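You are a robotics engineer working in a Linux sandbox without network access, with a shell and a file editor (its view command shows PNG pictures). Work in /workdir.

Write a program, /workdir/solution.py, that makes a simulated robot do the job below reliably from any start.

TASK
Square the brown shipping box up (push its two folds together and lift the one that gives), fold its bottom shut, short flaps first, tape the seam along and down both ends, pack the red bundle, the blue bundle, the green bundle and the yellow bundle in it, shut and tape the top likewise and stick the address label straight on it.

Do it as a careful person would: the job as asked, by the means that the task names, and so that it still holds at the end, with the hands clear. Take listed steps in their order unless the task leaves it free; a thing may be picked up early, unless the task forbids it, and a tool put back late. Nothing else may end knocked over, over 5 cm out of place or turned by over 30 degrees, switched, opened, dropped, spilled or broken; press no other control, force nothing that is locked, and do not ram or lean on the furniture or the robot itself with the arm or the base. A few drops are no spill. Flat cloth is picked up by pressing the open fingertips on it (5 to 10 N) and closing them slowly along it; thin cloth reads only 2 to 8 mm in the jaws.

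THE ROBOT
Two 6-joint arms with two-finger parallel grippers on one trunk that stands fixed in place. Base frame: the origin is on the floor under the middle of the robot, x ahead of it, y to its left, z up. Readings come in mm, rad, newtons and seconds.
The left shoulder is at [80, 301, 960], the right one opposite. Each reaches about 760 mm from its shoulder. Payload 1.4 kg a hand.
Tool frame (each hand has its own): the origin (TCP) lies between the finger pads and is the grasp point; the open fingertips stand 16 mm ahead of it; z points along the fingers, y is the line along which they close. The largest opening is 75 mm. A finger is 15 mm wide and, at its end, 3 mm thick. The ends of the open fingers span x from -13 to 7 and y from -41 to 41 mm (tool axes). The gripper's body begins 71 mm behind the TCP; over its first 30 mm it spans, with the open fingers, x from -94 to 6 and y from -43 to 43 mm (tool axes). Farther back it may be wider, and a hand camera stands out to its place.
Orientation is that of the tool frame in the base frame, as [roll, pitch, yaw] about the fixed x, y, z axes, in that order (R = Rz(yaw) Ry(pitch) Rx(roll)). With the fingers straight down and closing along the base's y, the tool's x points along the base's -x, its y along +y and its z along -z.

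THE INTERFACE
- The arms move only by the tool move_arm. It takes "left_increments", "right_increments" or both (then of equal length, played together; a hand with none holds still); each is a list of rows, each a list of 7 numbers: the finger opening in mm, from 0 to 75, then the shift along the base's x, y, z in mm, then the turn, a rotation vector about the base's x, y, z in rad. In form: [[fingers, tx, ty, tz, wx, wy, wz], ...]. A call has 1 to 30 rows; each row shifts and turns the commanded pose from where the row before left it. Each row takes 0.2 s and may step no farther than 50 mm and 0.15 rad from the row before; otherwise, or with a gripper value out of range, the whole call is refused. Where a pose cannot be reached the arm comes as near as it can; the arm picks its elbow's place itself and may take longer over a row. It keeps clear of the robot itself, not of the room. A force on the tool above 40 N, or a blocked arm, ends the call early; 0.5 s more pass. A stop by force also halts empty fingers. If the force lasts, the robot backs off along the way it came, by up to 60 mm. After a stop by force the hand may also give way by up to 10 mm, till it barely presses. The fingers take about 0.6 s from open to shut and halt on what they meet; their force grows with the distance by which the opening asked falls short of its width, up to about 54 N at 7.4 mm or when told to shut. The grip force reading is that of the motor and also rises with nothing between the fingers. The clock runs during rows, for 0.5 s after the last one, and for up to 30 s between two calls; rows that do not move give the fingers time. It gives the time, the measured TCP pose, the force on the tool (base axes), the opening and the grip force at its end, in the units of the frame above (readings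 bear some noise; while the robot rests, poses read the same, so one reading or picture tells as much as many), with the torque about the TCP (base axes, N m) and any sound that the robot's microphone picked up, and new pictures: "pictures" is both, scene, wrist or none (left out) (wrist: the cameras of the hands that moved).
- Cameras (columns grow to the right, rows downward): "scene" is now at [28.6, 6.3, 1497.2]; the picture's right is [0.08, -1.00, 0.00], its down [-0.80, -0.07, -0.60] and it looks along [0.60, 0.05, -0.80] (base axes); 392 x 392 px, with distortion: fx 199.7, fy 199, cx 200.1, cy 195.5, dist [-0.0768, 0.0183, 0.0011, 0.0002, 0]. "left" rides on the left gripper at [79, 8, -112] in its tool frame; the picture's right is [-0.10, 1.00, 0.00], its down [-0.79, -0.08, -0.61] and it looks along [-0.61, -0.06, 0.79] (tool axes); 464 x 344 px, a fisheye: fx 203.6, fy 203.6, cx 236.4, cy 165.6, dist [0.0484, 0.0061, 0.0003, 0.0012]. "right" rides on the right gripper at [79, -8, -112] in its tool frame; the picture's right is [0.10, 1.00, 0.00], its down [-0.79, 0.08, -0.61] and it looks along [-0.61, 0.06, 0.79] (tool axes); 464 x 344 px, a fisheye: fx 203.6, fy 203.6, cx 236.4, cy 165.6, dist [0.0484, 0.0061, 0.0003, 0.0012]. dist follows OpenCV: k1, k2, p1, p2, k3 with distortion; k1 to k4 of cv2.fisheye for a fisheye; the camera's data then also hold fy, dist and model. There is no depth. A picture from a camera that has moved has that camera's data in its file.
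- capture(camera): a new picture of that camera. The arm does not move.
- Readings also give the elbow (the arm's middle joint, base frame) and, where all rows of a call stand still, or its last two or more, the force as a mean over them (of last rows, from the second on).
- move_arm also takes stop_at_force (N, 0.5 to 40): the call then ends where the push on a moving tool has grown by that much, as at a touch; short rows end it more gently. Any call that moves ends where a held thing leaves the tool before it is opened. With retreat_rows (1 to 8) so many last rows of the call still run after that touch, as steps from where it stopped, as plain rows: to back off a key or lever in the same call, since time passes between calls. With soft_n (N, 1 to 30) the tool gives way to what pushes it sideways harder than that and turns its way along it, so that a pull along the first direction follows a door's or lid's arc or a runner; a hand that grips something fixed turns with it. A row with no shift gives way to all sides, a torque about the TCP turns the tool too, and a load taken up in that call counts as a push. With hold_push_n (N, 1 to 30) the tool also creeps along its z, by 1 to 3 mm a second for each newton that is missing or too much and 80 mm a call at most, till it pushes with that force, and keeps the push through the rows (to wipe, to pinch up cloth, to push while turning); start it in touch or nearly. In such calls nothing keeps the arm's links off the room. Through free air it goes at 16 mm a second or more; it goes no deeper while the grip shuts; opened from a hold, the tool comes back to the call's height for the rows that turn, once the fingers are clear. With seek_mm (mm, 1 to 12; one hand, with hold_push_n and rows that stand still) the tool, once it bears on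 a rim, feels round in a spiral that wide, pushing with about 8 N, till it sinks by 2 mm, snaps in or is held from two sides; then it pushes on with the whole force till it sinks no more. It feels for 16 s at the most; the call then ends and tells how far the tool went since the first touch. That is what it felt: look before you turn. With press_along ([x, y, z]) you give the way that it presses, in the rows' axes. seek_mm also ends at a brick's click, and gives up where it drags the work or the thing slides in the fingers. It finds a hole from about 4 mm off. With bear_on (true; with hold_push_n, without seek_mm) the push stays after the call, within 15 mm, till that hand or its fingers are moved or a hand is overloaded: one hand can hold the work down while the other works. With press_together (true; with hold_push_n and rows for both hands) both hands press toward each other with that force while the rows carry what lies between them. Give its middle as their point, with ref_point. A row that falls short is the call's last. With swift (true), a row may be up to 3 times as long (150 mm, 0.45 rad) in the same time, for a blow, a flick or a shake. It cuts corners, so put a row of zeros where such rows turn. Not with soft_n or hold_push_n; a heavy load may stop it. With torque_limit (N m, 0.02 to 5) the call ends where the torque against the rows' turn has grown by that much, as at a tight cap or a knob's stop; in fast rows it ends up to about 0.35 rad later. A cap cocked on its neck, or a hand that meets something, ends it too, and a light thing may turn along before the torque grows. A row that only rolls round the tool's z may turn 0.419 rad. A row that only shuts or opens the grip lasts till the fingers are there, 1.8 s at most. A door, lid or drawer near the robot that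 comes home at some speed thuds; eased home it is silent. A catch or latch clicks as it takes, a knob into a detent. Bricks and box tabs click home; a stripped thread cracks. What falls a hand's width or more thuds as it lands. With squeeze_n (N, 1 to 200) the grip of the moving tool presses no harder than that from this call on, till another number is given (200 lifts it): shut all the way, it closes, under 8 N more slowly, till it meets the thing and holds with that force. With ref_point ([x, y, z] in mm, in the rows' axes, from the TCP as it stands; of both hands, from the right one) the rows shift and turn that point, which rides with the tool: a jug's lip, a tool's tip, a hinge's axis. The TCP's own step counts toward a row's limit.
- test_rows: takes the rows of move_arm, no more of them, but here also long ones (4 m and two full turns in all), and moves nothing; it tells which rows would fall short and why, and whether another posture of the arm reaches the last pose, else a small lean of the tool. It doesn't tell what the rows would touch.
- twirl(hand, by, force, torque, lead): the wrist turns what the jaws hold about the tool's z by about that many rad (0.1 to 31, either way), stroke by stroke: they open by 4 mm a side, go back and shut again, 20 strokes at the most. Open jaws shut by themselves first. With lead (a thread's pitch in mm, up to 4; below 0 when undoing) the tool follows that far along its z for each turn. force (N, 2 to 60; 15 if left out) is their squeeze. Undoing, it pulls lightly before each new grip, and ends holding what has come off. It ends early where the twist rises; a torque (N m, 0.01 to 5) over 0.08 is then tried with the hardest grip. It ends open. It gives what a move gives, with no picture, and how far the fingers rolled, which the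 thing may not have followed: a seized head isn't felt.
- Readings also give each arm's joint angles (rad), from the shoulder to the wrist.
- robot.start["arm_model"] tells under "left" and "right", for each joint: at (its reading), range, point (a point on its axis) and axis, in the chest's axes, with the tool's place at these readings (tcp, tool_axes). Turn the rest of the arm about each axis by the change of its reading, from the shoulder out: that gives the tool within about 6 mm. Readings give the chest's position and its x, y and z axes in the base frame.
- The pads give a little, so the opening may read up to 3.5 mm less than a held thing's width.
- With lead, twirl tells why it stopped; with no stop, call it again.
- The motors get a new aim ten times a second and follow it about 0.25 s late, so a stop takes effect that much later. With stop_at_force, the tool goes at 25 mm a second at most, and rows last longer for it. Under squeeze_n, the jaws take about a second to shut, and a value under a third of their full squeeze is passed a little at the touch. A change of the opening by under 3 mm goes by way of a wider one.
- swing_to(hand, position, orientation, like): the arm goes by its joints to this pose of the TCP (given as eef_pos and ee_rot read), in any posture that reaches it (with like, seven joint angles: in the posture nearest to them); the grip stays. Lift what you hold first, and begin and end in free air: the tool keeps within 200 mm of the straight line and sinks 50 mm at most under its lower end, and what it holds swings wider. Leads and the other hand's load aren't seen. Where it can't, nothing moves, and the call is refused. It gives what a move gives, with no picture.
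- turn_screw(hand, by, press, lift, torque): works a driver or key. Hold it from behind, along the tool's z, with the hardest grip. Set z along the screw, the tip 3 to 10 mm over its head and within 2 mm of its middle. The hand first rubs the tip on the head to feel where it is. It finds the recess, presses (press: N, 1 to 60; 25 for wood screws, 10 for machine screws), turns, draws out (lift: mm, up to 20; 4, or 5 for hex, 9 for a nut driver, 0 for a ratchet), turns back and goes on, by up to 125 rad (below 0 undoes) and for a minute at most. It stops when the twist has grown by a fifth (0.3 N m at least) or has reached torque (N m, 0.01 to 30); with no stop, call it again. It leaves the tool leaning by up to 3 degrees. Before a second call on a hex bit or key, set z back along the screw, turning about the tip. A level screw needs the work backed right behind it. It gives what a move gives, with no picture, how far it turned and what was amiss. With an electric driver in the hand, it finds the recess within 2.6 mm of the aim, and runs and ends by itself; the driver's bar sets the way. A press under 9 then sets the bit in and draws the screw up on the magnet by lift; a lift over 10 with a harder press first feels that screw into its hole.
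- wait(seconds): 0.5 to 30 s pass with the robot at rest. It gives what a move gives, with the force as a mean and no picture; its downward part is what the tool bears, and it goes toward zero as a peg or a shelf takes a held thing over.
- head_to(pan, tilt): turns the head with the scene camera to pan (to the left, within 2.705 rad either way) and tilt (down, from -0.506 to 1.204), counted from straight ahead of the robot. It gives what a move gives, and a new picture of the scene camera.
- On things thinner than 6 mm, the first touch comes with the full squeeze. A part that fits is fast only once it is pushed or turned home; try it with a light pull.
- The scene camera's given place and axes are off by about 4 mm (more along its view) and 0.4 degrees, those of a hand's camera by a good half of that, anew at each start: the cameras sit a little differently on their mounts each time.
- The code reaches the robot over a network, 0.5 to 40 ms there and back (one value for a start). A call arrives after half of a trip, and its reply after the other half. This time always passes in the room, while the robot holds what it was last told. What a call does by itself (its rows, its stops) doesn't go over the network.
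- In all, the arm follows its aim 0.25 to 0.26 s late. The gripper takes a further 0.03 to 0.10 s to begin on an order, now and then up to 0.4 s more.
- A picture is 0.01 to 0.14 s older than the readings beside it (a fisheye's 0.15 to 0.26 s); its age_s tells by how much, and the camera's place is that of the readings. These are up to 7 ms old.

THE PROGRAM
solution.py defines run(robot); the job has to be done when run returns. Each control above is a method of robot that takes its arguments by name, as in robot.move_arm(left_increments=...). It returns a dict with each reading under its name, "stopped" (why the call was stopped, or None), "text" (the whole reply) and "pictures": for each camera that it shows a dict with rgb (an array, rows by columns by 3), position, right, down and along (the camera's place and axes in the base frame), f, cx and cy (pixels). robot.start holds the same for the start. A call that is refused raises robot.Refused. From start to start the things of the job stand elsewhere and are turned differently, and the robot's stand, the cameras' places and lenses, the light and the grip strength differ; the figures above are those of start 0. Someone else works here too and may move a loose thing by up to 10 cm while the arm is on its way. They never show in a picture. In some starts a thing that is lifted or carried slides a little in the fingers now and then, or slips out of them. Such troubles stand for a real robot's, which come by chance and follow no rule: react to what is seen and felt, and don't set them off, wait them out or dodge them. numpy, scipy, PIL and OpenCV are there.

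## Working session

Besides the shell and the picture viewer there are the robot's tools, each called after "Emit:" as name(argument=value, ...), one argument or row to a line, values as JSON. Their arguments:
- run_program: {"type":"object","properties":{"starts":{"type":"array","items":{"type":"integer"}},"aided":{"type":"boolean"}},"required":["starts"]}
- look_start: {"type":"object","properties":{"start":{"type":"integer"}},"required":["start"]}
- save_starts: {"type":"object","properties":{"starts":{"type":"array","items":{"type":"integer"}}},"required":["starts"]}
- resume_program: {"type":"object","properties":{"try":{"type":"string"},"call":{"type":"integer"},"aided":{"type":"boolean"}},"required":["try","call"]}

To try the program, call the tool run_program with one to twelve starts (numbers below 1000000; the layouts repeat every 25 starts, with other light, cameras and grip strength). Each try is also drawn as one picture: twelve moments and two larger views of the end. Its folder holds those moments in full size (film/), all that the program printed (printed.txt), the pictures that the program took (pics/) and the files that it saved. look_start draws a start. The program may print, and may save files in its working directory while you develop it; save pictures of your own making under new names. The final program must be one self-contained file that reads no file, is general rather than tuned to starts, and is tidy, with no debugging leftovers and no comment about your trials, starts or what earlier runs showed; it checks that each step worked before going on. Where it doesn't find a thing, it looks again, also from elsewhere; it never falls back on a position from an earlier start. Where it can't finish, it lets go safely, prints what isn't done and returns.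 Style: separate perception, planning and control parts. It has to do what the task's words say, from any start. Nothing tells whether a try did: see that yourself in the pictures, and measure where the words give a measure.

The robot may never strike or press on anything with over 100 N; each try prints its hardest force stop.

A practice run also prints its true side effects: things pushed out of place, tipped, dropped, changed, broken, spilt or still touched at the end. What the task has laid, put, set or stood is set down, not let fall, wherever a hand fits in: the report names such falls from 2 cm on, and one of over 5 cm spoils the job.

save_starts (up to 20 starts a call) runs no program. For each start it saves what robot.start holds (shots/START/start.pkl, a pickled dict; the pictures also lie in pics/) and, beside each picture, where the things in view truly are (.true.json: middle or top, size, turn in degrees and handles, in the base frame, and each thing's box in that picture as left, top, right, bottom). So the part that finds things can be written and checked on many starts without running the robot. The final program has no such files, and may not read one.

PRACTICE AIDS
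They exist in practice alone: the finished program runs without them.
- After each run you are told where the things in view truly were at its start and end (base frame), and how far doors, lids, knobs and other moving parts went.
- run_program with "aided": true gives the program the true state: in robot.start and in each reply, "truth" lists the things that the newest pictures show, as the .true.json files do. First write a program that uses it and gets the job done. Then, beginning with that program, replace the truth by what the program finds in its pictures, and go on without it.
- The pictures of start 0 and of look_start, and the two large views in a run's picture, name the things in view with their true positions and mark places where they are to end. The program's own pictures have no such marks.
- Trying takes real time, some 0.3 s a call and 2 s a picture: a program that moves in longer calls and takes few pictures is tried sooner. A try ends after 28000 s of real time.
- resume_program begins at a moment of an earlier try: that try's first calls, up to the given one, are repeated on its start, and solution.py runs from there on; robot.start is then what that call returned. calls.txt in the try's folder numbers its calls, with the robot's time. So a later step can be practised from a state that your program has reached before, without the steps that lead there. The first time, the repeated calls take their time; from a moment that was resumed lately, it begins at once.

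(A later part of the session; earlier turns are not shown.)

View /workdir/tmp/a.png

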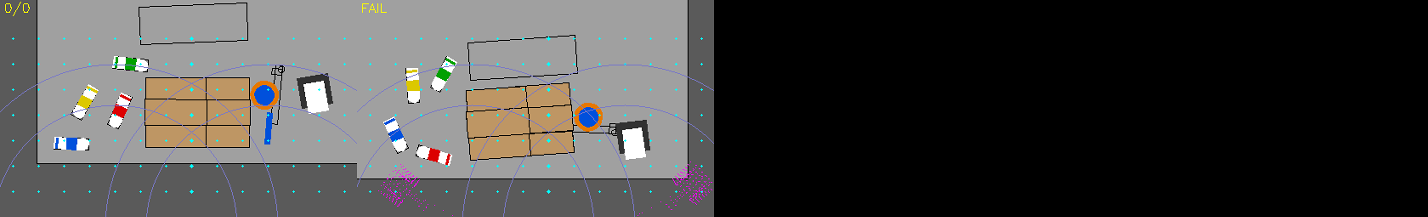

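```bash
cd /workdir && ls && wc -l src/*.py
```

```text
bak
dev.py
dry.py
ed.py
exp
fake.py
fake_eyes.py
jerr.py
mk.py
old
out.sh
outs.sh
pics
runs
shots
show.py
solution.py
src
start0
tmp
trace.py
zoom.py
   182 src/a_geom.py
   181 src/b_things.py
   122 src/c0_view.py
   146 src/c1_match.py
    97 src/c2_calib.py
    73 src/c3_eyes.py
   151 src/d_planning.py
   160 src/e0_handling.py
   101 src/e1_box.py
   124 src/e2_top.py
   233 src/f_control.py
   165 src/g0_handling.py
   343 src/g1_job.py
  2078 total
```

```bash
cd /workdir && cat src/a_geom.py src/b_things.py
```

```text
"""Square up a shipping box, shut and tape its bottom, pack four bundles, shut and tape its top, label it."""
import math
from contextlib import suppress
from functools import cached_property, lru_cache
from itertools import product

import cv2
import numpy as np
from scipy.optimize import least_squares
from scipy.spatial.distance import cdist
from scipy.spatial.transform import Rotation

# ============================================================================
# Geometry
# ============================================================================
EX, EY, EZ = np.eye(3)
rad = math.radians
deg = math.degrees


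def vec(*a):
    return np.array(a, float)


def unit(v):
    v = np.asarray(v, float)
    return v / np.linalg.norm(v)


def rot(v):
    return cv2.Rodrigues(np.array(v, float))[0]


def rotvec(R):
    return Rotation.from_matrix(R).as_rotvec()


def rx(a):
    return rot(EX * rad(a))


def ry(a):
    return rot(EY * rad(a))


def rz(a):
    return rot(EZ * rad(a))


def bearing(v):
    """Which way a vector points over the floor, in degrees."""
    return deg(math.atan2(v[1], v[0]))


def pose(p=(0, 0, 0), R=None):
    T = np.eye(4)
    T[:3, 3] = p
    if R is not None:
        T[:3, :3] = R
    return T


def inv(T):
    return pose(-T[:3, :3].T @ T[:3, 3], T[:3, :3].T)


def apply(T, p):
    """Points of the frame T (or of each of several frames) in the outer frame."""
    origin = T[:3, 3] if T.ndim == 2 else T[:, None, :3, 3]
    return np.asarray(p, float) @ np.swapaxes(T[..., :3, :3], -1, -2) + origin


def nudged(T, x, y, yaw):
    """T, slid over the table and turned on the spot."""
    return pose(T[:3, 3] + (x, y, 0), rz(yaw) @ T[:3, :3])


def shifted(T, d):
    return pose(T[:3, 3] + d, T[:3, :3])


def placed(point, R, local):
    """The pose with axes R that puts its own point `local` at `point`."""
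    return pose(np.asarray(point, float) - R @ np.asarray(local, float), R)


def aim(z, x):
    """Tool axes with the fingers along z and the camera side toward x."""
    z = unit(z)
    y = unit(np.cross(z, x))
    return np.column_stack([np.cross(y, z), y, z])


def blend(A, B, s):
    w = rotvec(B[:3, :3] @ A[:3, :3].T)
    return pose(A[:3, 3] + s * (B[:3, 3] - A[:3, 3]), rot(w * s) @ A[:3, :3])


def between(A, B, count):
    return [blend(A, B, s) for s in np.linspace(0, 1, count)]


def gap(A, B):
    """Distance (mm) and angle (rad) between two poses."""
    return (float(np.linalg.norm(A[:3, 3] - B[:3, 3])),
            float(np.linalg.norm(rotvec(B[:3, :3] @ A[:3, :3].T))))


def wrap(a, period=360.0):
    return (a + period / 2) % period - period / 2


def lattice(xs, ys, zs):
    return np.stack(np.meshgrid(xs, ys, zs, indexing="ij"), -1).reshape(-1, 3).astype(float)


class Chain:
    """Kinematics of one arm, from the robot's own description. Takes single values or stacks of them."""
    USED = [0, 1, 3, 4, 5, 6]

    def __init__(self, model, chest):
        at, points, axes = (np.array(model[k])[self.USED] for k in ("at", "point", "axis"))
        self.lo, self.hi = np.array(model["range"])[self.USED].T
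        self.lo[2] = 0.34  # the robot won't stretch its elbow any farther
        self.sense = np.sign(axes[0, 2])
        self.base = vec(*points[0, :2], points[1, 2]) + chest
        self.shoulder = np.linalg.norm(points[1, :2] - points[0, :2])
        self.upper, self.fore = np.linalg.norm(points[2:4] - points[1:3], axis=1)
        self.crank = at[1] + at[2] - math.acos((points[3, 2] - points[2, 2]) / self.fore)
        wrist = points[4] + axes[4] * (axes[4] @ (points[3] - points[4]))
        self.knuckle = np.linalg.norm(wrist - points[3])
        self.tcp = np.array(model["tool_axes"]) @ (model["tcp"] - wrist) * (1, 0, 1)

    def forward(self, q):
        """Tool pose, and a point on and the direction of each joint axis."""
        q = np.moveaxis(np.asarray(q, float), -1, 0)[..., None]
        out = np.cos(q[0]) * EX + self.sense * np.sin(q[0]) * EY
        side = np.cos(q[0]) * EY - self.sense * np.sin(q[0]) * EX

        def leaning(angle):
            return np.sin(angle) * out + np.cos(angle) * EZ

        pitch = q[1] + q[2] + q[3]
        ahead, under = leaning(pitch), leaning(pitch + np.pi / 2)
        z = np.sin(q[4]) * ahead + self.sense * np.cos(q[4]) * side
        across = np.sin(q[4]) * side - self.sense * np.cos(q[4]) * ahead
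        c, s = np.cos(q[5]), self.sense * np.sin(q[5])
        R = np.stack([c * under + s * across, c * across - s * under, z], -1)
        links = [0 * out, self.shoulder * out, self.upper * leaning(q[1]),
                 self.fore * leaning(q[1] + q[2] - self.crank), self.knuckle * ahead, 0 * out]
        points = self.base + np.cumsum(np.stack(links, -2), -2)
        T = np.zeros(R.shape[:-2] + (4, 4))
        T[..., :3, :3], T[..., :3, 3], T[..., 3, 3] = R, points[..., 5, :] + R @ self.tcp, 1
        axes = [self.sense * EZ + 0 * out, side, side, side, self.sense * under, self.sense * z]
        return T, points, np.stack(axes, -2)

    def inverse(self, T):
        """Joint angles, elbow up, for a tool pose. They lie out of range if it can't be reached."""
        x, z = T[..., :3, 0], T[..., :3, 2]
        wrist = T[..., :3, 3] - T[..., :3, :3] @ self.tcp - self.base
        turn = np.arctan2(wrist[..., 1], wrist[..., 0])

        def in_plane(v):
            c, s = np.cos(turn), np.sin(turn)
            return v[..., 2] + 1j * (c * v[..., 0] + s * v[..., 1]), c * v[..., 1] - s * v[..., 0]

        (z_in, z_side), (x_in, x_side) = in_plane(z), in_plane(x)
        pitch = np.angle(-z_in) + np.pi
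        span = in_plane(wrist)[0] - 1j * self.shoulder - self.knuckle * np.exp(1j * pitch)
        c = (np.abs(span) ** 2 - self.upper ** 2 - self.fore ** 2) / (2 * self.upper * self.fore)
        bend = np.arccos(np.clip(c, -1, 1)) - np.sqrt(2 * np.maximum(c - 1, 0))
        lean = np.angle(span / (self.upper + self.fore * np.exp(1j * bend)))
        swivel = np.arccos(np.clip(self.sense * z_side, -1, 1))
        roll = np.arctan2(self.sense * x_side, np.sin(swivel) * (x_in * np.exp(-1j * pitch)).imag)
        elbow = bend + self.crank
        return np.stack([self.sense * turn, lean, elbow, pitch - lean - elbow, swivel, roll], -1)

    def slack(self, q):
        """How far (rad) the joints stay inside their ranges."""
        return np.minimum(q - self.lo, self.hi - q).min(-1)


# ============================================================================
# Shapes of the things (mm)
# ============================================================================
TABLE = 740.0
BUNDLES = ("red", "blue", "green", "yellow")
NAMES = {"box": "box", "gun": "tape gun", "feeder": "label feeder", **{c: c + " bundle" for c in BUNDLES}}
HANDS = ("left", "right")
OPEN, SHUT = 75.0, 0.0              # of the jaws
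EASE = np.zeros(3)                  # no push
DOWN = aim(-EZ, -EX)                # tool axes with the fingers straight down
TIP = vec(0, 0, 16)                 # between the fingertips, in the tool frame
NAIL = vec(6, 0, 16)                # the fingertips' edge on the camera side
KNUCKLE = vec(-13, 0, 16)           # and on the other side
ROLLER = vec(235, -30, 0)           # in the tape gun's frame: origin in the handle, x toward the head


class Block:
    """A cuboid part of a thing."""
    UNIT = lattice((-1, 1), (-1, 1), (-1, 1))

    def __init__(self, place, size, colour=None):
        self.place = pose(place) if len(place) == 3 else place
        self.half, self.colour = np.asarray(size, float) / 2, colour

    def at(self, frame):
        return type(self)(frame @ self.place, 2 * self.half, self.colour)

    def corners(self):
        return apply(self.place, self.UNIT * self.half)

    def filling(self, spacing=18):
        points = apply(self.place, lattice(*(np.linspace(-h, h, 2 + int(2 * h / spacing)) for h in self.half)))
        return np.vstack([self.corners(), points[self.distance(points) < 0.1]])

    def excess(self, local):
        return np.abs(local) - self.half

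    def distance(self, points):
        d = self.excess(apply(inv(self.place), points))
        return np.sqrt((np.maximum(d, 0) ** 2).sum(-1)) + np.minimum(d.max(-1), 0)


class Drum(Block):
    """A round part, with its axis along z."""
    UNIT = np.array([(math.cos(a), math.sin(a), z) for a in np.arange(20) * np.pi / 10 for z in (-1, 1)])

    def excess(self, local):
        return np.stack([np.hypot(local[..., 0], local[..., 1]), np.abs(local[..., 2])], -1) - self.half[1:]


def bundle_parts(colour):
    return [Block((0, 0, 0), (135, 45, 34)),
            Block((-9, 0, 17), (117, 43, 0), "white"), Drum((45, 0, 17), (44, 44, 0), "white"),
            Block((0, 0, 0), (38, 45, 34), colour), Block((-57, 0, 17), (7, 40, 0), colour)]


LABEL = Block((0, 0, 0), (114, 76, 0), "white")
LEAFLET = Block(pose(R=ry(29)) @ pose((0, 0, 151.5)), (0, 422, 303))
PARTS = {
    "table": [Block((360, 0, -25), (720, 1300, 50))],
    "leaflet": [LEAFLET],
    "feeder": [Block((27, 0, -38), (118, 120, 74), "dark"), LABEL],
    "gun": [Block((135, -20, -27), (230, 25, 4)), Block((225, -15, 0), (25, 40, 54)), Drum(ROLLER, (24, 24, 54)),
            Drum((129, 27, 0), (110, 110, 48), "orange"), Drum((129, 27, 25), (76, 76, 2), "blue"),
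            Block((0, 0, 0), (122, 22, 32), "blue")],
    **{colour: bundle_parts(colour) for colour in BUNDLES},
}
BODY = [Block((40, 0, 760), (250, 870, 200)), Drum((-45, 0, 1200), (70, 70, 700))]


class Carton:
    """The box, in the frame of its foot on the table. Its middle has x along the seam, z toward the upper flaps."""
    LENGTH, WIDTH, HEIGHT, FLAP, CARD = 248.0, 178.0, 102.0, 86.0, 4.0
    OPEN, AJAR, SHUT = (0, 0, 0, 0), (88, 88, 53, 53), (90, 90, 90, 90)   # flaps at +x, -x, +y, -y
    HINGES = [pose(R=rz(turn)) @ pose((out, 0, up))
              for turn, out, up in ((0, 122, 47), (180, 122, 47), (90, 87, 51), (-90, 87, 51))]
    LYING = ry(-90) @ rz(-90)       # on a long wall, with the z end toward the robot
    FLAT = 2.0                      # the angle between the walls at a fold, before squaring

    def __init__(self, foot, stance=np.eye(3), shear=90.0, upper=OPEN, lower=OPEN):
        self.foot, self.stance, self.shear, self.upper, self.lower = foot, stance, shear, upper, lower
        panels = [p.at(pose(R=stance)) for p in self.panels()]
        height = -min(p.corners()[:, 2].min() for p in panels)
        self.parts = [p.at(pose(EZ * height)) for p in panels]
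        self.middle = pose(EZ * height, stance)
        self.lid = self.middle @ pose(EZ * (self.HEIGHT + self.CARD) / 2)      # the middle of the shut upper face
        self.yaw = bearing(foot[:3, 0])

    def changed(self, **changes):
        fields = {k: getattr(self, k) for k in ("foot", "stance", "shear", "upper", "lower")}
        return Carton(**{**fields, **changes})

    def panels(self):
        lean = rz(self.shear - 90)
        for k, hinge in enumerate(self.HINGES):
            out = hinge[:3, 0]
            inside = pose(120 * out, lean @ hinge[:3, :3]) if k < 2 else pose(lean @ out * 85, hinge[:3, :3])
            wall, span = inside @ pose(EX * self.CARD / 2), (174 if k < 2 else 244)
            yield Block(wall, (self.CARD, span, 2 * hinge[2, 3]), "brown")
            for end, angle in ((np.eye(3), self.upper[k]), (rx(180), self.lower[k])):
                flap = wall @ pose(R=end) @ pose(EZ * hinge[2, 3], ry(-angle)) @ pose(EZ * self.FLAP / 2)
                yield Block(flap, (self.CARD, span - 8, self.FLAP), "brown")

    def raised(self, shear):
        """The lying box at another shear, with the wall that it lies on where it is."""
        slide = 85 * (math.cos(rad(self.shear)) - math.cos(rad(shear)))
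        return self.changed(foot=self.foot @ pose(EY * slide), shear=shear)

    def settled(self):
        """The same box; if it stands on an end, described from the end that is up."""
        if abs(self.stance[2, 2]) < 0.9:
            return self
        foot = self.foot @ pose(R=rz(wrap(bearing(self.stance[:, 0]) + 45, 180) - 45))
        ends = (self.shear, self.upper, self.lower) if self.stance[2, 2] > 0 else (180 - self.shear, self.lower, self.upper)
        return Carton(foot, np.eye(3), *ends)

    def flap(self, k, angle):
        """The frame of upper flap k when folded in by angle: z from its hinge to its rim, x outward."""
        return self.middle @ self.HINGES[k] @ pose(R=ry(-angle))


FLAT_BOX = Carton(pose(), Carton.LYING, Carton.FLAT)


class Scene:
    """Where the things were last seen or put."""

    def __init__(self):
        self.places = {"table": pose((200, 0, TABLE + 85))}     # till it is seen: the table with all that is on it
        self.box, self.packed = None, {}                        # packed things lie in the frame of the box's foot

    def knows(self, name):
        return self.box is not None if name == "box" else name in self.places or name in self.packed

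    def frame(self, name):
        if name in self.packed:
            return self.box.foot @ self.packed[name]
        return self.box.foot if name == "box" else self.places[name]

    def parts(self, name):
        return (self.box or FLAT_BOX).parts if name == "box" else PARTS[name]

    def put(self, name, place):
        if name == "box":
            self.box = (self.box or FLAT_BOX).changed(foot=place)
        else:
            self.places[name] = place

    def only(self, *names):
        return [p.at(self.frame(name)) for name in names if self.knows(name) for p in self.parts(name)]

    def blocks(self, *without):
        return self.only(*(name for name in (*self.places, "box") if name not in without))


@lru_cache(64)
def hand_outline(width):
    """Points on the fingers, the gripper's body and the camera, in the tool frame."""
    parts = []
    for s in np.linspace(0, 1, 8):
        across = vec(width / 2, width / 2 + 3 + 27 * s)
        parts.append(lattice(np.linspace(-13 - 77 * s, 6, 2 + int(6 * s)), np.r_[across, -across], [16 - 71 * s]))
    parts.append(lattice(np.linspace(-94, 6, 7), np.linspace(-45, 45, 6), [-71, -101]))
    turn = np.linspace(0, 2 * np.pi, 10, endpoint=False)
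    parts += [np.c_[34 * np.cos(turn) - 44, 34 * np.sin(turn), np.full(10, z)] for z in (-118, -135)]
    parts.append(lattice([73, 97], [-14, 0, 14], [-103, -127]))
    parts.append(lattice(np.arange(10, 70, 12), [-5, 5], [-118]))
    return np.vstack(parts)


LIMB_RADII = np.r_[np.full(6, 45.0), np.full(6, 38.0), 42, 42, 36]


def limb_outline(points, axes, sense):
    """Middles of balls that fill the upper arm (the first six), the forearm and the wrist."""
    s = np.linspace(0, 1, 6, endpoint=False)[:, None]
    shoulder, elbow, knuckle, wrist = (points[..., k:k + 1, :] for k in (1, 2, 3, 4))
    motor = wrist - 45 * sense * axes[..., 4:5, :]
    return np.concatenate([shoulder + s * (elbow - shoulder), elbow + s * (knuckle - elbow), knuckle, wrist, motor], -2)
```

```bash
cd /workdir && cat src/c0_view.py src/c1_match.py src/c2_calib.py src/c3_eyes.py
```

```text
# ============================================================================
# Perception: pictures and colours
# ============================================================================
COLOURS = {"brown": (33, 0.03, 0.27), "orange": (30, 0.25, 0.5), "red": (3, 0.05, 0.55), "yellow": (53, 0.05, 0.45),
           "green": (122, 0.03, 0.3), "blue": (-143, 0.03, 0.4)}    # hue; saturation from none to all of it


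def ramp(value, none, full):
    return np.clip((value - none) / (full - none), 0, 1)


def lookup(image, pixels):
    return cv2.remap(image, pixels.astype(np.float32), None, cv2.INTER_LINEAR)


def chroma(rgb):
    """Hue and saturation, as a complex number."""
    r, g, b = np.moveaxis(rgb, -1, 0)
    return (2 * r - g - b + 1.732j * (g - b)) / (r + g + b + 12)


def likeness(rgb, colour, level=1.0):
    """How much (0 to 1) each pixel shows of a colour. Level is the brightness of the surroundings."""
    tint = chroma(rgb)
    if colour in COLOURS:
        hue, none, full = COLOURS[colour]
        tint = tint * np.exp(-1j * rad(hue))
        share = ramp(tint.real, none, full) * ramp(np.abs(tint.imag) - 0.15 * tint.real, 0.08, 0.03)
    else:
        limits = (1.05, 1.4) if colour == "white" else (0.95, 0.65)
        share = ramp(rgb.mean(-1) / level, *limits) * ramp(np.abs(tint), 0.3, 0.15)
    return share.astype(np.float32)


class View:
    """One picture with its lens and its camera's pose."""

    def __init__(self, picture, camera="scene"):
        self.camera, self.q = camera, None
        self.rgb = np.asarray(picture["rgb"], np.uint8)
        U, _, Vt = np.linalg.svd(np.column_stack([picture[k] for k in ("right", "down", "along")]))
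        self.pose = self.nominal = pose(picture["position"], U @ Vt)
        self.focal = vec(picture["f"], picture.get("fy", picture["f"]))
        self.centre = vec(picture["cx"], picture["cy"])
        self.fisheye = picture.get("model") == "fisheye"
        self.dist = np.r_[picture.get("dist", []), np.zeros(5)][:5]
        self.clear = np.zeros(self.rgb.shape[:2], np.uint8)     # where the robot doesn't hide the room
        cv2.circle(self.clear, tuple(self.centre.astype(int)), 228 if self.fisheye else 1000, 1, -1)

    def _bend(self, xy):
        k1, k2, p1, p2, k3 = self.dist
        x, y = xy[..., 0], xy[..., 1]
        r2 = np.minimum(x * x + y * y, 4.0)
        g = 1 + r2 * (k1 + r2 * (k2 + r2 * k3))
        return np.stack([x * g + 2 * p1 * x * y + p2 * (r2 + 2 * x * x),
                         y * g + p1 * (r2 + 2 * y * y) + 2 * p2 * x * y], -1)

    def _fish(self, a):
        k, a2 = self.dist, a * a
        return a * (1 + a2 * (k[0] + a2 * (k[1] + a2 * (k[2] + a2 * k[3]))))

    def project(self, points, camera=None):
        c = apply(inv(self.pose if camera is None else camera), points)
        if self.fisheye:
            r = np.maximum(np.hypot(c[..., 0], c[..., 1]), 1e-9)
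            xy = c[..., :2] * (self._fish(np.arctan2(r, c[..., 2])) / r)[..., None]
        else:
            xy = self._bend(c[..., :2] / np.maximum(c[..., 2:], 1.0))
        return xy * self.focal + self.centre

    def sample(self, points, image=None):
        """The picture's values at a grid of points in space."""
        return lookup(self.rgb if image is None else image, self.project(points))

    def hide(self, middles, radii, margin=9.0):
        """Blank out what balls in space cover."""
        local = apply(inv(self.pose), middles)
        far = np.linalg.norm(local, axis=1)
        seen = (far > radii + 50) & (local[:, 2] > 0.3 * far)
        sizes = (radii + margin) * self.focal[0] / (far if self.fisheye else np.maximum(local[:, 2], 1) * 0.85)
        for pixel, size in zip(self.project(middles[seen]).round().astype(int), sizes[seen]):
            cv2.circle(self.clear, tuple(pixel), int(size), 0, -1)
        self.clear = cv2.morphologyEx(self.clear, cv2.MORPH_OPEN, np.ones((7, 7)))

    @cached_property
    def balanced(self):
        """The picture without its colour cast."""
        rgb = self.rgb.astype(np.float32)
        pixels = rgb[(rgb.max(-1) < 245) & (rgb.min(-1) > 55)][::7]
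        tint = chroma(pixels)
        grey = np.abs(tint) <= np.percentile(np.abs(tint), 30)
        for _ in range(4):
            grey = np.abs(tint - tint[grey].mean()) <= max(0.06, np.percentile(np.abs(tint - tint[grey].mean()), 10))
        cast = pixels[grey].mean(0) * np.float32([0.98, 1.0, 1.025])
        return rgb * (cast.mean() / cast)


class Patch:
    """A view redrawn on the x-y plane of a frame."""

    def __init__(self, view, frame, half_size, pitch, hidden_by=()):
        self.frame, self.pitch = frame, pitch
        self.corner, self.eye = -np.array(half_size, float), apply(inv(frame), view.pose[:3, 3])
        x, y = np.meshgrid(*(np.arange(-h, h, pitch) for h in half_size))
        pixels = view.project(apply(frame, np.dstack([x, y, 0 * x])))
        self.rgb, self.clear = lookup(view.balanced, pixels), lookup(view.clear, pixels)
        for block in hidden_by:
            self.paint(self.clear, block.corners(), 0)
        self.level = np.median(self.rgb[self.clear > 0].mean(-1)) + 1 if self.clear.any() else 1.0

    def paint(self, canvas, corners, value):
        """Draw the outline of a convex body as the camera sees it."""
        rays = apply(inv(self.frame), corners) - self.eye
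        stretch = self.eye[2] / np.maximum(-rays[:, 2:], 0.05 * np.linalg.norm(rays, axis=1, keepdims=True))
        pixels = (self.eye[:2] + rays[:, :2] * stretch - self.corner) / self.pitch
        cv2.fillConvexPoly(canvas, cv2.convexHull(np.round(pixels * 16).astype(np.int32)), value, shift=4)

    def evidence(self, colour):
        """From -1 (not this colour) to 1; 0 where the view is hidden."""
        return (2 * likeness(self.rgb, colour, self.level) - 1) * self.clear


# ============================================================================
# Perception: finding things by their coloured outlines
# ============================================================================
def climb(merit, start, steps, rounds=5):
    """Pattern search for the values with the highest merit."""
    best = np.array(start, float)
    top = merit(best)
    moves = np.diag(np.array(steps, float))
    moves = [*moves, *(a + s * b for i, a in enumerate(moves) for b in moves[:i] for s in (1, -1))]
    for scale in 0.5 ** np.arange(rounds):
        for _ in range(12):
            before = top
            for move, sign in product(moves, (1, -1)):
                trial = best + sign * scale * move
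                value = merit(trial)
                if value > top:
                    best, top = trial, value
            if top == before:
                break
    return best


class Overlay:
    """Lays coloured parts over a patch and tells how well they fit."""

    def __init__(self, patch, parts):
        self.patch = patch
        self.colours = sorted({p.colour for p in parts if p.colour})
        self.evidence = [patch.evidence(c) for c in self.colours]

    def masks(self, parts, place):
        canvas = np.zeros_like(self.patch.clear)
        for part in parts:
            if part.colour:
                self.patch.paint(canvas, apply(place, part.corners()), 1 + self.colours.index(part.colour))
        return [canvas == 1 + k for k in range(len(self.colours))]

    def merit(self, parts, place):
        return sum(e[m].sum() for e, m in zip(self.evidence, self.masks(parts, place)))

    def tally(self, parts, place):
        """Pixel counts: of the thing, of it in view, of the right colour there, and of that colour just around it."""
        masks = self.masks(parts, place)
        whole = np.any(masks, axis=0)
        size = 2 * int(0.07 * math.sqrt(whole.sum())) + 3
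        around = (cv2.dilate(whole.astype(np.uint8), np.ones((size, size))) > 0) & ~whole
        return (whole.sum(), self.patch.clear[whole].sum(), sum((e[m] > 0).sum() for e, m in zip(self.evidence, masks)),
                sum((e[around] > 0).sum() for e, c in zip(self.evidence, self.colours) if c != "dark"))


class Sighting:
    """A thing fitted into views, starting from a guess. Shape gives its parts for any further unknowns."""

    def __init__(self, views, shape, guess, hidden_by=(), unknowns=(), steps=()):
        parts = shape(*unknowns)
        corners = np.vstack([p.corners() for p in parts if p.colour])
        middle, radius = (corners.max(0) + corners.min(0)) / 2, np.linalg.norm(np.ptp(corners, axis=0)) / 2
        centre, half = apply(guess, middle), 1.25 * radius + 40
        views = [v for v in views if np.linalg.norm(v.pose[:3, 3] - centre) > 2.5 * radius - 170] or views
        overlays = [Overlay(Patch(v, pose(centre, aim(v.pose[:3, 3] - centre, EX + 0.01 * EY)), (half, half), half / 110,
                                  hidden_by), parts) for v in views]
        start, steps = vec(0, 0, 0, *unknowns), vec(8, 8, deg(8 / radius), *steps)

        def guessed(v):
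            return shape(*v[3:]), guess @ pose(middle + (v[0], v[1], 0), rz(v[2])) @ pose(-middle)

        def merit(v):
            thing = guessed(v)
            return sum(o.merit(*thing) for o in overlays) - 3 * np.abs((v - start) / steps).sum()

        best = climb(merit, start, steps)
        parts, self.place = guessed(best)
        self.unknowns = best[3:]
        whole, clear, inside, spilt = np.array([o.tally(parts, self.place) for o in overlays], float).T
        in_view = ramp((clear / np.maximum(whole, 1)).max(), 0.05, 0.35)
        self.worth = in_view * inside.sum() / max((clear + spilt).sum(), 1)     # 1 for a perfect match


def likely_places(view, parts, guess, half_size, turns, hidden_by=(), count=3):
    """The places, within half_size of a guess, at which the parts best cover their colours."""
    frame = pose(guess[:3, 3])
    overlay = Overlay(Patch(view, frame, half_size, 4.0, hidden_by), parts)
    found = []
    for turn in turns:
        place = nudged(guess, 0, 0, turn)
        masks = overlay.masks(parts, place)
        x, y, w, h = cv2.boundingRect(np.any(masks, axis=0).astype(np.uint8))
        merit = sum(cv2.matchTemplate(e, m[y:y + h, x:x + w].astype(np.float32), cv2.TM_CCORR) / max(m.sum(), 1)
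                    for e, m in zip(overlay.evidence, masks))
        _, top, _, (u, v) = cv2.minMaxLoc(merit)
        found.append((top, nudged(place, 4.0 * (u - x), 4.0 * (v - y), 0)))
    return [place for _, place in sorted(found, key=lambda f: -f[0])[:count]]


def along(segments, count):
    """Points spread over segments, and the segments' directions there."""
    segments = np.asarray(segments, float)
    s = np.linspace(0.04, 0.96, count)[:, None]
    points = segments[:, :1] * (1 - s) + segments[:, 1:] * s
    return points.reshape(-1, 3), np.repeat([unit(b - a) for a, b in segments], count, axis=0)


def edge_pixels(view, points, directions, camera=None):
    """Where edge points show, and the picture's direction toward the edge's left (seen from above or the front)."""
    pixels = view.project(points, camera)
    tangent = view.project(points + directions, camera) - pixels
    return pixels, tangent[..., ::-1] * (1, -1) / (np.linalg.norm(tangent, axis=-1, keepdims=True) + 1e-9)


def contrast(view, points, directions, blur):
    """By what share the picture is brighter on the left of each edge point than on its right."""
    shade = cv2.GaussianBlur(np.log(view.balanced.mean(-1) + 20), (0, 0), blur)
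    pixels, left = edge_pixels(view, points, directions)
    a, b = pixels + 1.3 * blur * left, pixels - 1.3 * blur * left
    return (lookup(shade, a) - lookup(shade, b)) * lookup(view.clear, a) * lookup(view.clear, b)


LEAFLET_EDGES = along([LEAFLET.corners()[list(ends)] for ends in ((2, 0), (0, 1), (1, 3), (3, 2))], 16)


def find_leaflet(view):
    """The foot of the instruction card that leans behind the box."""
    points, directions = LEAFLET_EDGES
    feet = lattice(np.arange(540, 920, 5), np.arange(-300, 350, 5), [TABLE])
    turns = range(-20, 21, 2)
    merit = np.array([np.clip(contrast(view, points @ rz(t).T + feet[:, None], directions @ rz(t).T, 1.0), -0.15, 0.15)
                      .mean(1) for t in turns])
    turn, foot = np.unravel_index(merit.argmax(), merit.shape)
    return pose(feet[foot], rz(turns[turn]))


def find_table(view):
    """The middle of the table's front edge: the farthest long line across, and between its two side edges."""
    def strength(segments, places):
        points, directions = along(segments, 50)
        rows = np.array([apply(T, points) for T in places]), np.array([directions @ T[:3, :3].T for T in places])
        return np.minimum(np.abs(contrast(view, *rows, 0.7)), 0.1).mean(1) / 0.1

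    places = [pose((x, 0, TABLE), rz(turn)) for x in range(160, 420, 3) for turn in np.arange(-14, 14.1, 0.5)]
    front = strength([((0, -520, 0), (0, 520, 0))], places)
    farthest = max(T[0, 3] for T, s in zip(places, front) if s > 0.75 * front.max())
    edge = max(zip(places, front), key=lambda f: f[1] * (f[0][0, 3] > farthest - 7))[0]
    places = [edge @ pose(EY * y) for y in range(-220, 221, 4)]
    return places[strength([((20, y, 0), (700, y, 0)) for y in (-650, 650)], places).argmax()]


# ============================================================================
# Perception: calibrating arms and cameras on the flat box and the instruction card
# ============================================================================
def flat_box_rims(from_outside):
    """The flat box's outline, anticlockwise: its lower edges if seen from outside, else its upper ones."""
    a, za, b, zb = (133.5, 6, 135.5, 0) if from_outside else (135.5, 14, 133.5, 8)
    fold = 203.5
    return along([((a, -195, za), (a, -45, za)), ((b, 45, zb), (b, 195, zb)), ((128, fold, zb), (-128, fold, zb)),
                  ((-b, 195, zb), (-b, 45, zb)), ((-a, -45, za), (-a, -195, za)),
                  ((-128, -fold, za), (128, -fold, za))], 12)


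class Calibration:
    """Fits the errors of joints, arm bases and camera mounts, so that known edges fall where the views show them."""
    ARM = np.r_[np.radians([0.4, 0.4, 0.6, 2.5, 1.2, 3.0]), [10.0] * 3]     # likely sizes of the unknowns
    MOUNT = np.r_[[2.0] * 3, np.radians([0.25] * 3)]
    HEAD = np.r_[4.0, 4.0, 6.0, np.radians([0.4] * 3)]
    WOBBLE = np.r_[[0.8] * 3, np.radians([0.2] * 3)]
    THINGS = vec(30, 30, 10, 30, 30, 10, 0.5)
    RIMS = flat_box_rims(False), flat_box_rims(True)
    SLOTS = along([((55 * s, 35, 13), (130 * s, 35, 13)) for s in (1, -1)], 10)
    KINDS = np.repeat(["rim", "slot", "card"], [len(RIMS[0][0]), len(SLOTS[0]), len(LEAFLET_EDGES[0])])

    def __init__(self, arms, views, box_foot, leaflet):
        self.arms, self.views, self.first = arms, views, (box_foot, leaflet)
        sizes = [self.THINGS, self.HEAD] + [np.r_[self.ARM, self.MOUNT]] * 2 + [self.WOBBLE] * len(views)
        slots = np.split(np.arange(sum(map(len, sizes))), np.cumsum([len(s) for s in sizes]))
        self.slots = dict(zip(("things", "scene", "left", "right"), slots))
        self.used = [np.r_[slots[0], self.slots[v.camera], slots[4 + k]] for k, v in enumerate(views)]
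        self.sizes = np.concatenate(sizes)
        self.values = np.zeros(len(self.sizes))
        for span in (26, 18, 12, 8, 6, 4, 3, 2.5, 2.5):
            self.improve([self.measure(v, self.values[u], span) for v, u in zip(views, self.used)], span)

    def things(self, v):
        return nudged(self.first[0], *v[:3]), nudged(self.first[1], *v[3:6]) @ pose(R=ry(v[6]))

    @staticmethod
    def error(v):
        return pose(v[:3], rot(v[3:6]))

    def camera(self, view, v):
        if view.camera == "scene":
            return view.nominal @ self.error(v[7:])
        arm = self.arms[view.camera]
        tool = pose(v[13:16]) @ arm.chain.forward(view.q + v[7:13])[0]
        return tool @ view.nominal @ self.error(v[16:22] + v[22:28])

    def edges(self, view, v, eye):
        box, leaflet = self.things(v)
        (upper, way), (lower, _) = self.RIMS
        outside = ((apply(inv(box), eye) - upper) * np.cross(way, EZ)).sum(1, keepdims=True) > 0
        sets = ((box, (np.where(outside, lower, upper), way)), (box, self.SLOTS), (leaflet, LEAFLET_EDGES))
        return edge_pixels(view, np.vstack([apply(T, p) for T, (p, _) in sets]),
                           np.vstack([d @ T[:3, :3].T for T, (_, d) in sets]), self.camera(view, v))

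    def measure(self, view, v, span):
        """Look across each edge for where it really shows."""
        pixels, left = self.edges(view, v, view.pose[:3, 3])
        lag = int(4 * max(1, span / 5))
        offsets = np.arange(-4 * span - lag, 4 * span + lag + 1) / 4
        across = pixels[:, None] + left[:, None] * offsets[:, None]
        rgb = lookup(cv2.GaussianBlur(view.balanced, (0, 0), 0.2 * lag), across)
        brown, shade = np.minimum((chroma(rgb) * np.exp(-1j * rad(33))).real, 0.36), np.log(rgb.mean(-1) + 20)
        a, b, c = np.s_[:, 2 * lag:], np.s_[:, lag:-lag], np.s_[:, :-2 * lag]
        kinds = self.KINDS[:, None]
        response = np.select([kinds == "rim", kinds == "slot"],
                             [brown[a] - brown[c], shade[a] + shade[c] - 2 * shade[b]], shade[a] - shade[c])
        peak = response.argmax(1)
        clear = lookup(view.clear, across[:, ::2]).all(1) & ((self.KINDS != "card") | (span < 10))
        found = clear & (response.max(1) > 0.04) & (peak > 0) & (peak < response.shape[1] - 1)
        return pixels + left * offsets[lag + peak][:, None], left, found, clear

    def improve(self, measured, span):
        """Gauss-Newton steps with robust weights."""
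        noise = max(0.4, span / 8)
        terms = []
        for view, used, (seen, left, found, _) in zip(self.views, self.used, measured):
            trials = self.values[used] + np.vstack([0 * used, np.diag(self.sizes[used]) * 1e-3])
            misses = np.array([((self.edges(view, v, view.pose[:3, 3])[0] - seen) * left).sum(1)[found] for v in trials])
            terms.append((used, misses[0], (misses[1:] - misses[0]).T * 1e3))
        step = np.zeros(len(self.values))
        for tolerance in noise * vec(8, 4, 2, 1.5, 1.5):
            normal, slope = np.eye(len(step)), self.values / self.sizes
            for used, miss, change in terms:
                weighted = change.T / (noise ** 2 * (1 + ((miss + change @ step[used]) / tolerance) ** 2))
                normal[np.ix_(used, used)] += weighted @ change
                slope[used] += weighted @ miss
            step = -np.linalg.solve(normal, slope)
        self.values += step * self.sizes
        self.agreement = [(np.abs(miss + change @ step[used]) < 1).sum() / max(m[3].sum(), 20)
                          for (used, miss, change), m in zip(terms, measured)]

    def result(self, name):
        return self.values[self.slots[name]]


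# ============================================================================
# Perception: keeping the scene up to date
# ============================================================================
class Eyes:
    """Finds the things in views and notes them in the scene."""
    # where on the table a thing is sought: height of its frame, middle and half size of the region, turns
    REGIONS = {"box": ((260, 0, 0), (400, 520), range(-45, 46, 5)),
               "gun": ((300, -300, 29), (380, 420), range(0, 360, 10)),
               "feeder": ((280, -380, 75), (340, 340), range(-60, 61, 10)),
               **{colour: ((300, 230, 17), (340, 460), range(0, 360, 15)) for colour in BUNDLES}}
    SURE = {"box": 0.7, "gun": 0.45, "feeder": 0.6, **{colour: 0.38 for colour in BUNDLES}}

    def __init__(self, scene):
        self.scene = scene

    def survey(self, view):
        """Find the furniture, in a view that the arms keep out of."""
        self.scene.places.update(table=find_table(view), leaflet=find_leaflet(view))

    def find(self, name, views):
        """Fit a thing where it is thought to be, else search for it. Tells whether it was found."""
        scene = self.scene
        parts, others = scene.parts(name), scene.blocks(name, "table")
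        middle, half, turns = self.REGIONS[name]
        around = scene.places["table"] @ pose(middle)
        sightings = []
        if scene.knows(name):
            sightings.append(Sighting(views, lambda: parts, scene.frame(name), others))
            if name == "box":
                around, half = scene.frame(name), (380, 380)
        if not (sightings and sightings[0].worth > self.SURE[name] + 0.12):
            guesses = [place for view in views for place in likely_places(view, parts, around, half, turns, others)]
            sightings += [Sighting(views, lambda: parts, guess, others) for guess in guesses]
        best = max(sightings, key=lambda s: s.worth)
        if best.worth > self.SURE[name]:
            scene.put(name, best.place)
        return best.worth > self.SURE[name]

    def stance(self, views, guesses):
        """Which of some guessed boxes is there."""
        others = self.scene.blocks("box", "table")
        sightings = [Sighting(views, lambda: box.parts, box.foot, others) for box in guesses]
        best = int(np.argmax([s.worth for s in sightings]))
        self.scene.box = guesses[best].changed(foot=sightings[best].place)
        return best

    @staticmethod
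    def grasp(arm, views):
        """The tool's pose in the frame of what it holds, which may have slid between the pads."""
        pads = pose(R=rx(90))
        parts = [part.at(inv(pads)) for part in arm.held]
        sighting = Sighting(views, lambda: parts, arm.pose @ pads)
        return arm.grasp @ pads @ inv(sighting.place) @ arm.pose if sighting.worth > 0.4 else arm.grasp

    def packed(self, name, views, place):
        """Whether a bundle shows in the box, near the place."""
        sighting = Sighting(views, lambda: PARTS[name], place)
        local = inv(self.scene.box.foot) @ sighting.place
        if sighting.worth > 0.25 and (np.abs(local[:2, 3]) < (100, 70)).all():
            self.scene.packed[name] = local
        return name in self.scene.packed

    def shear(self, views, guesses):
        """Fit the box with the angle between its walls left open, from the best of some guessed boxes."""
        def fit(box):
            return Sighting(views, lambda a: box.changed(shear=a).parts, box.foot, others, [box.shear], [4])

        others = self.scene.blocks("box", "table")
        best = max(map(fit, guesses), key=lambda s: s.worth)
        self.scene.box = guesses[0].changed(foot=best.place, shear=best.unknowns[0])
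        return self.scene.box.shear
```

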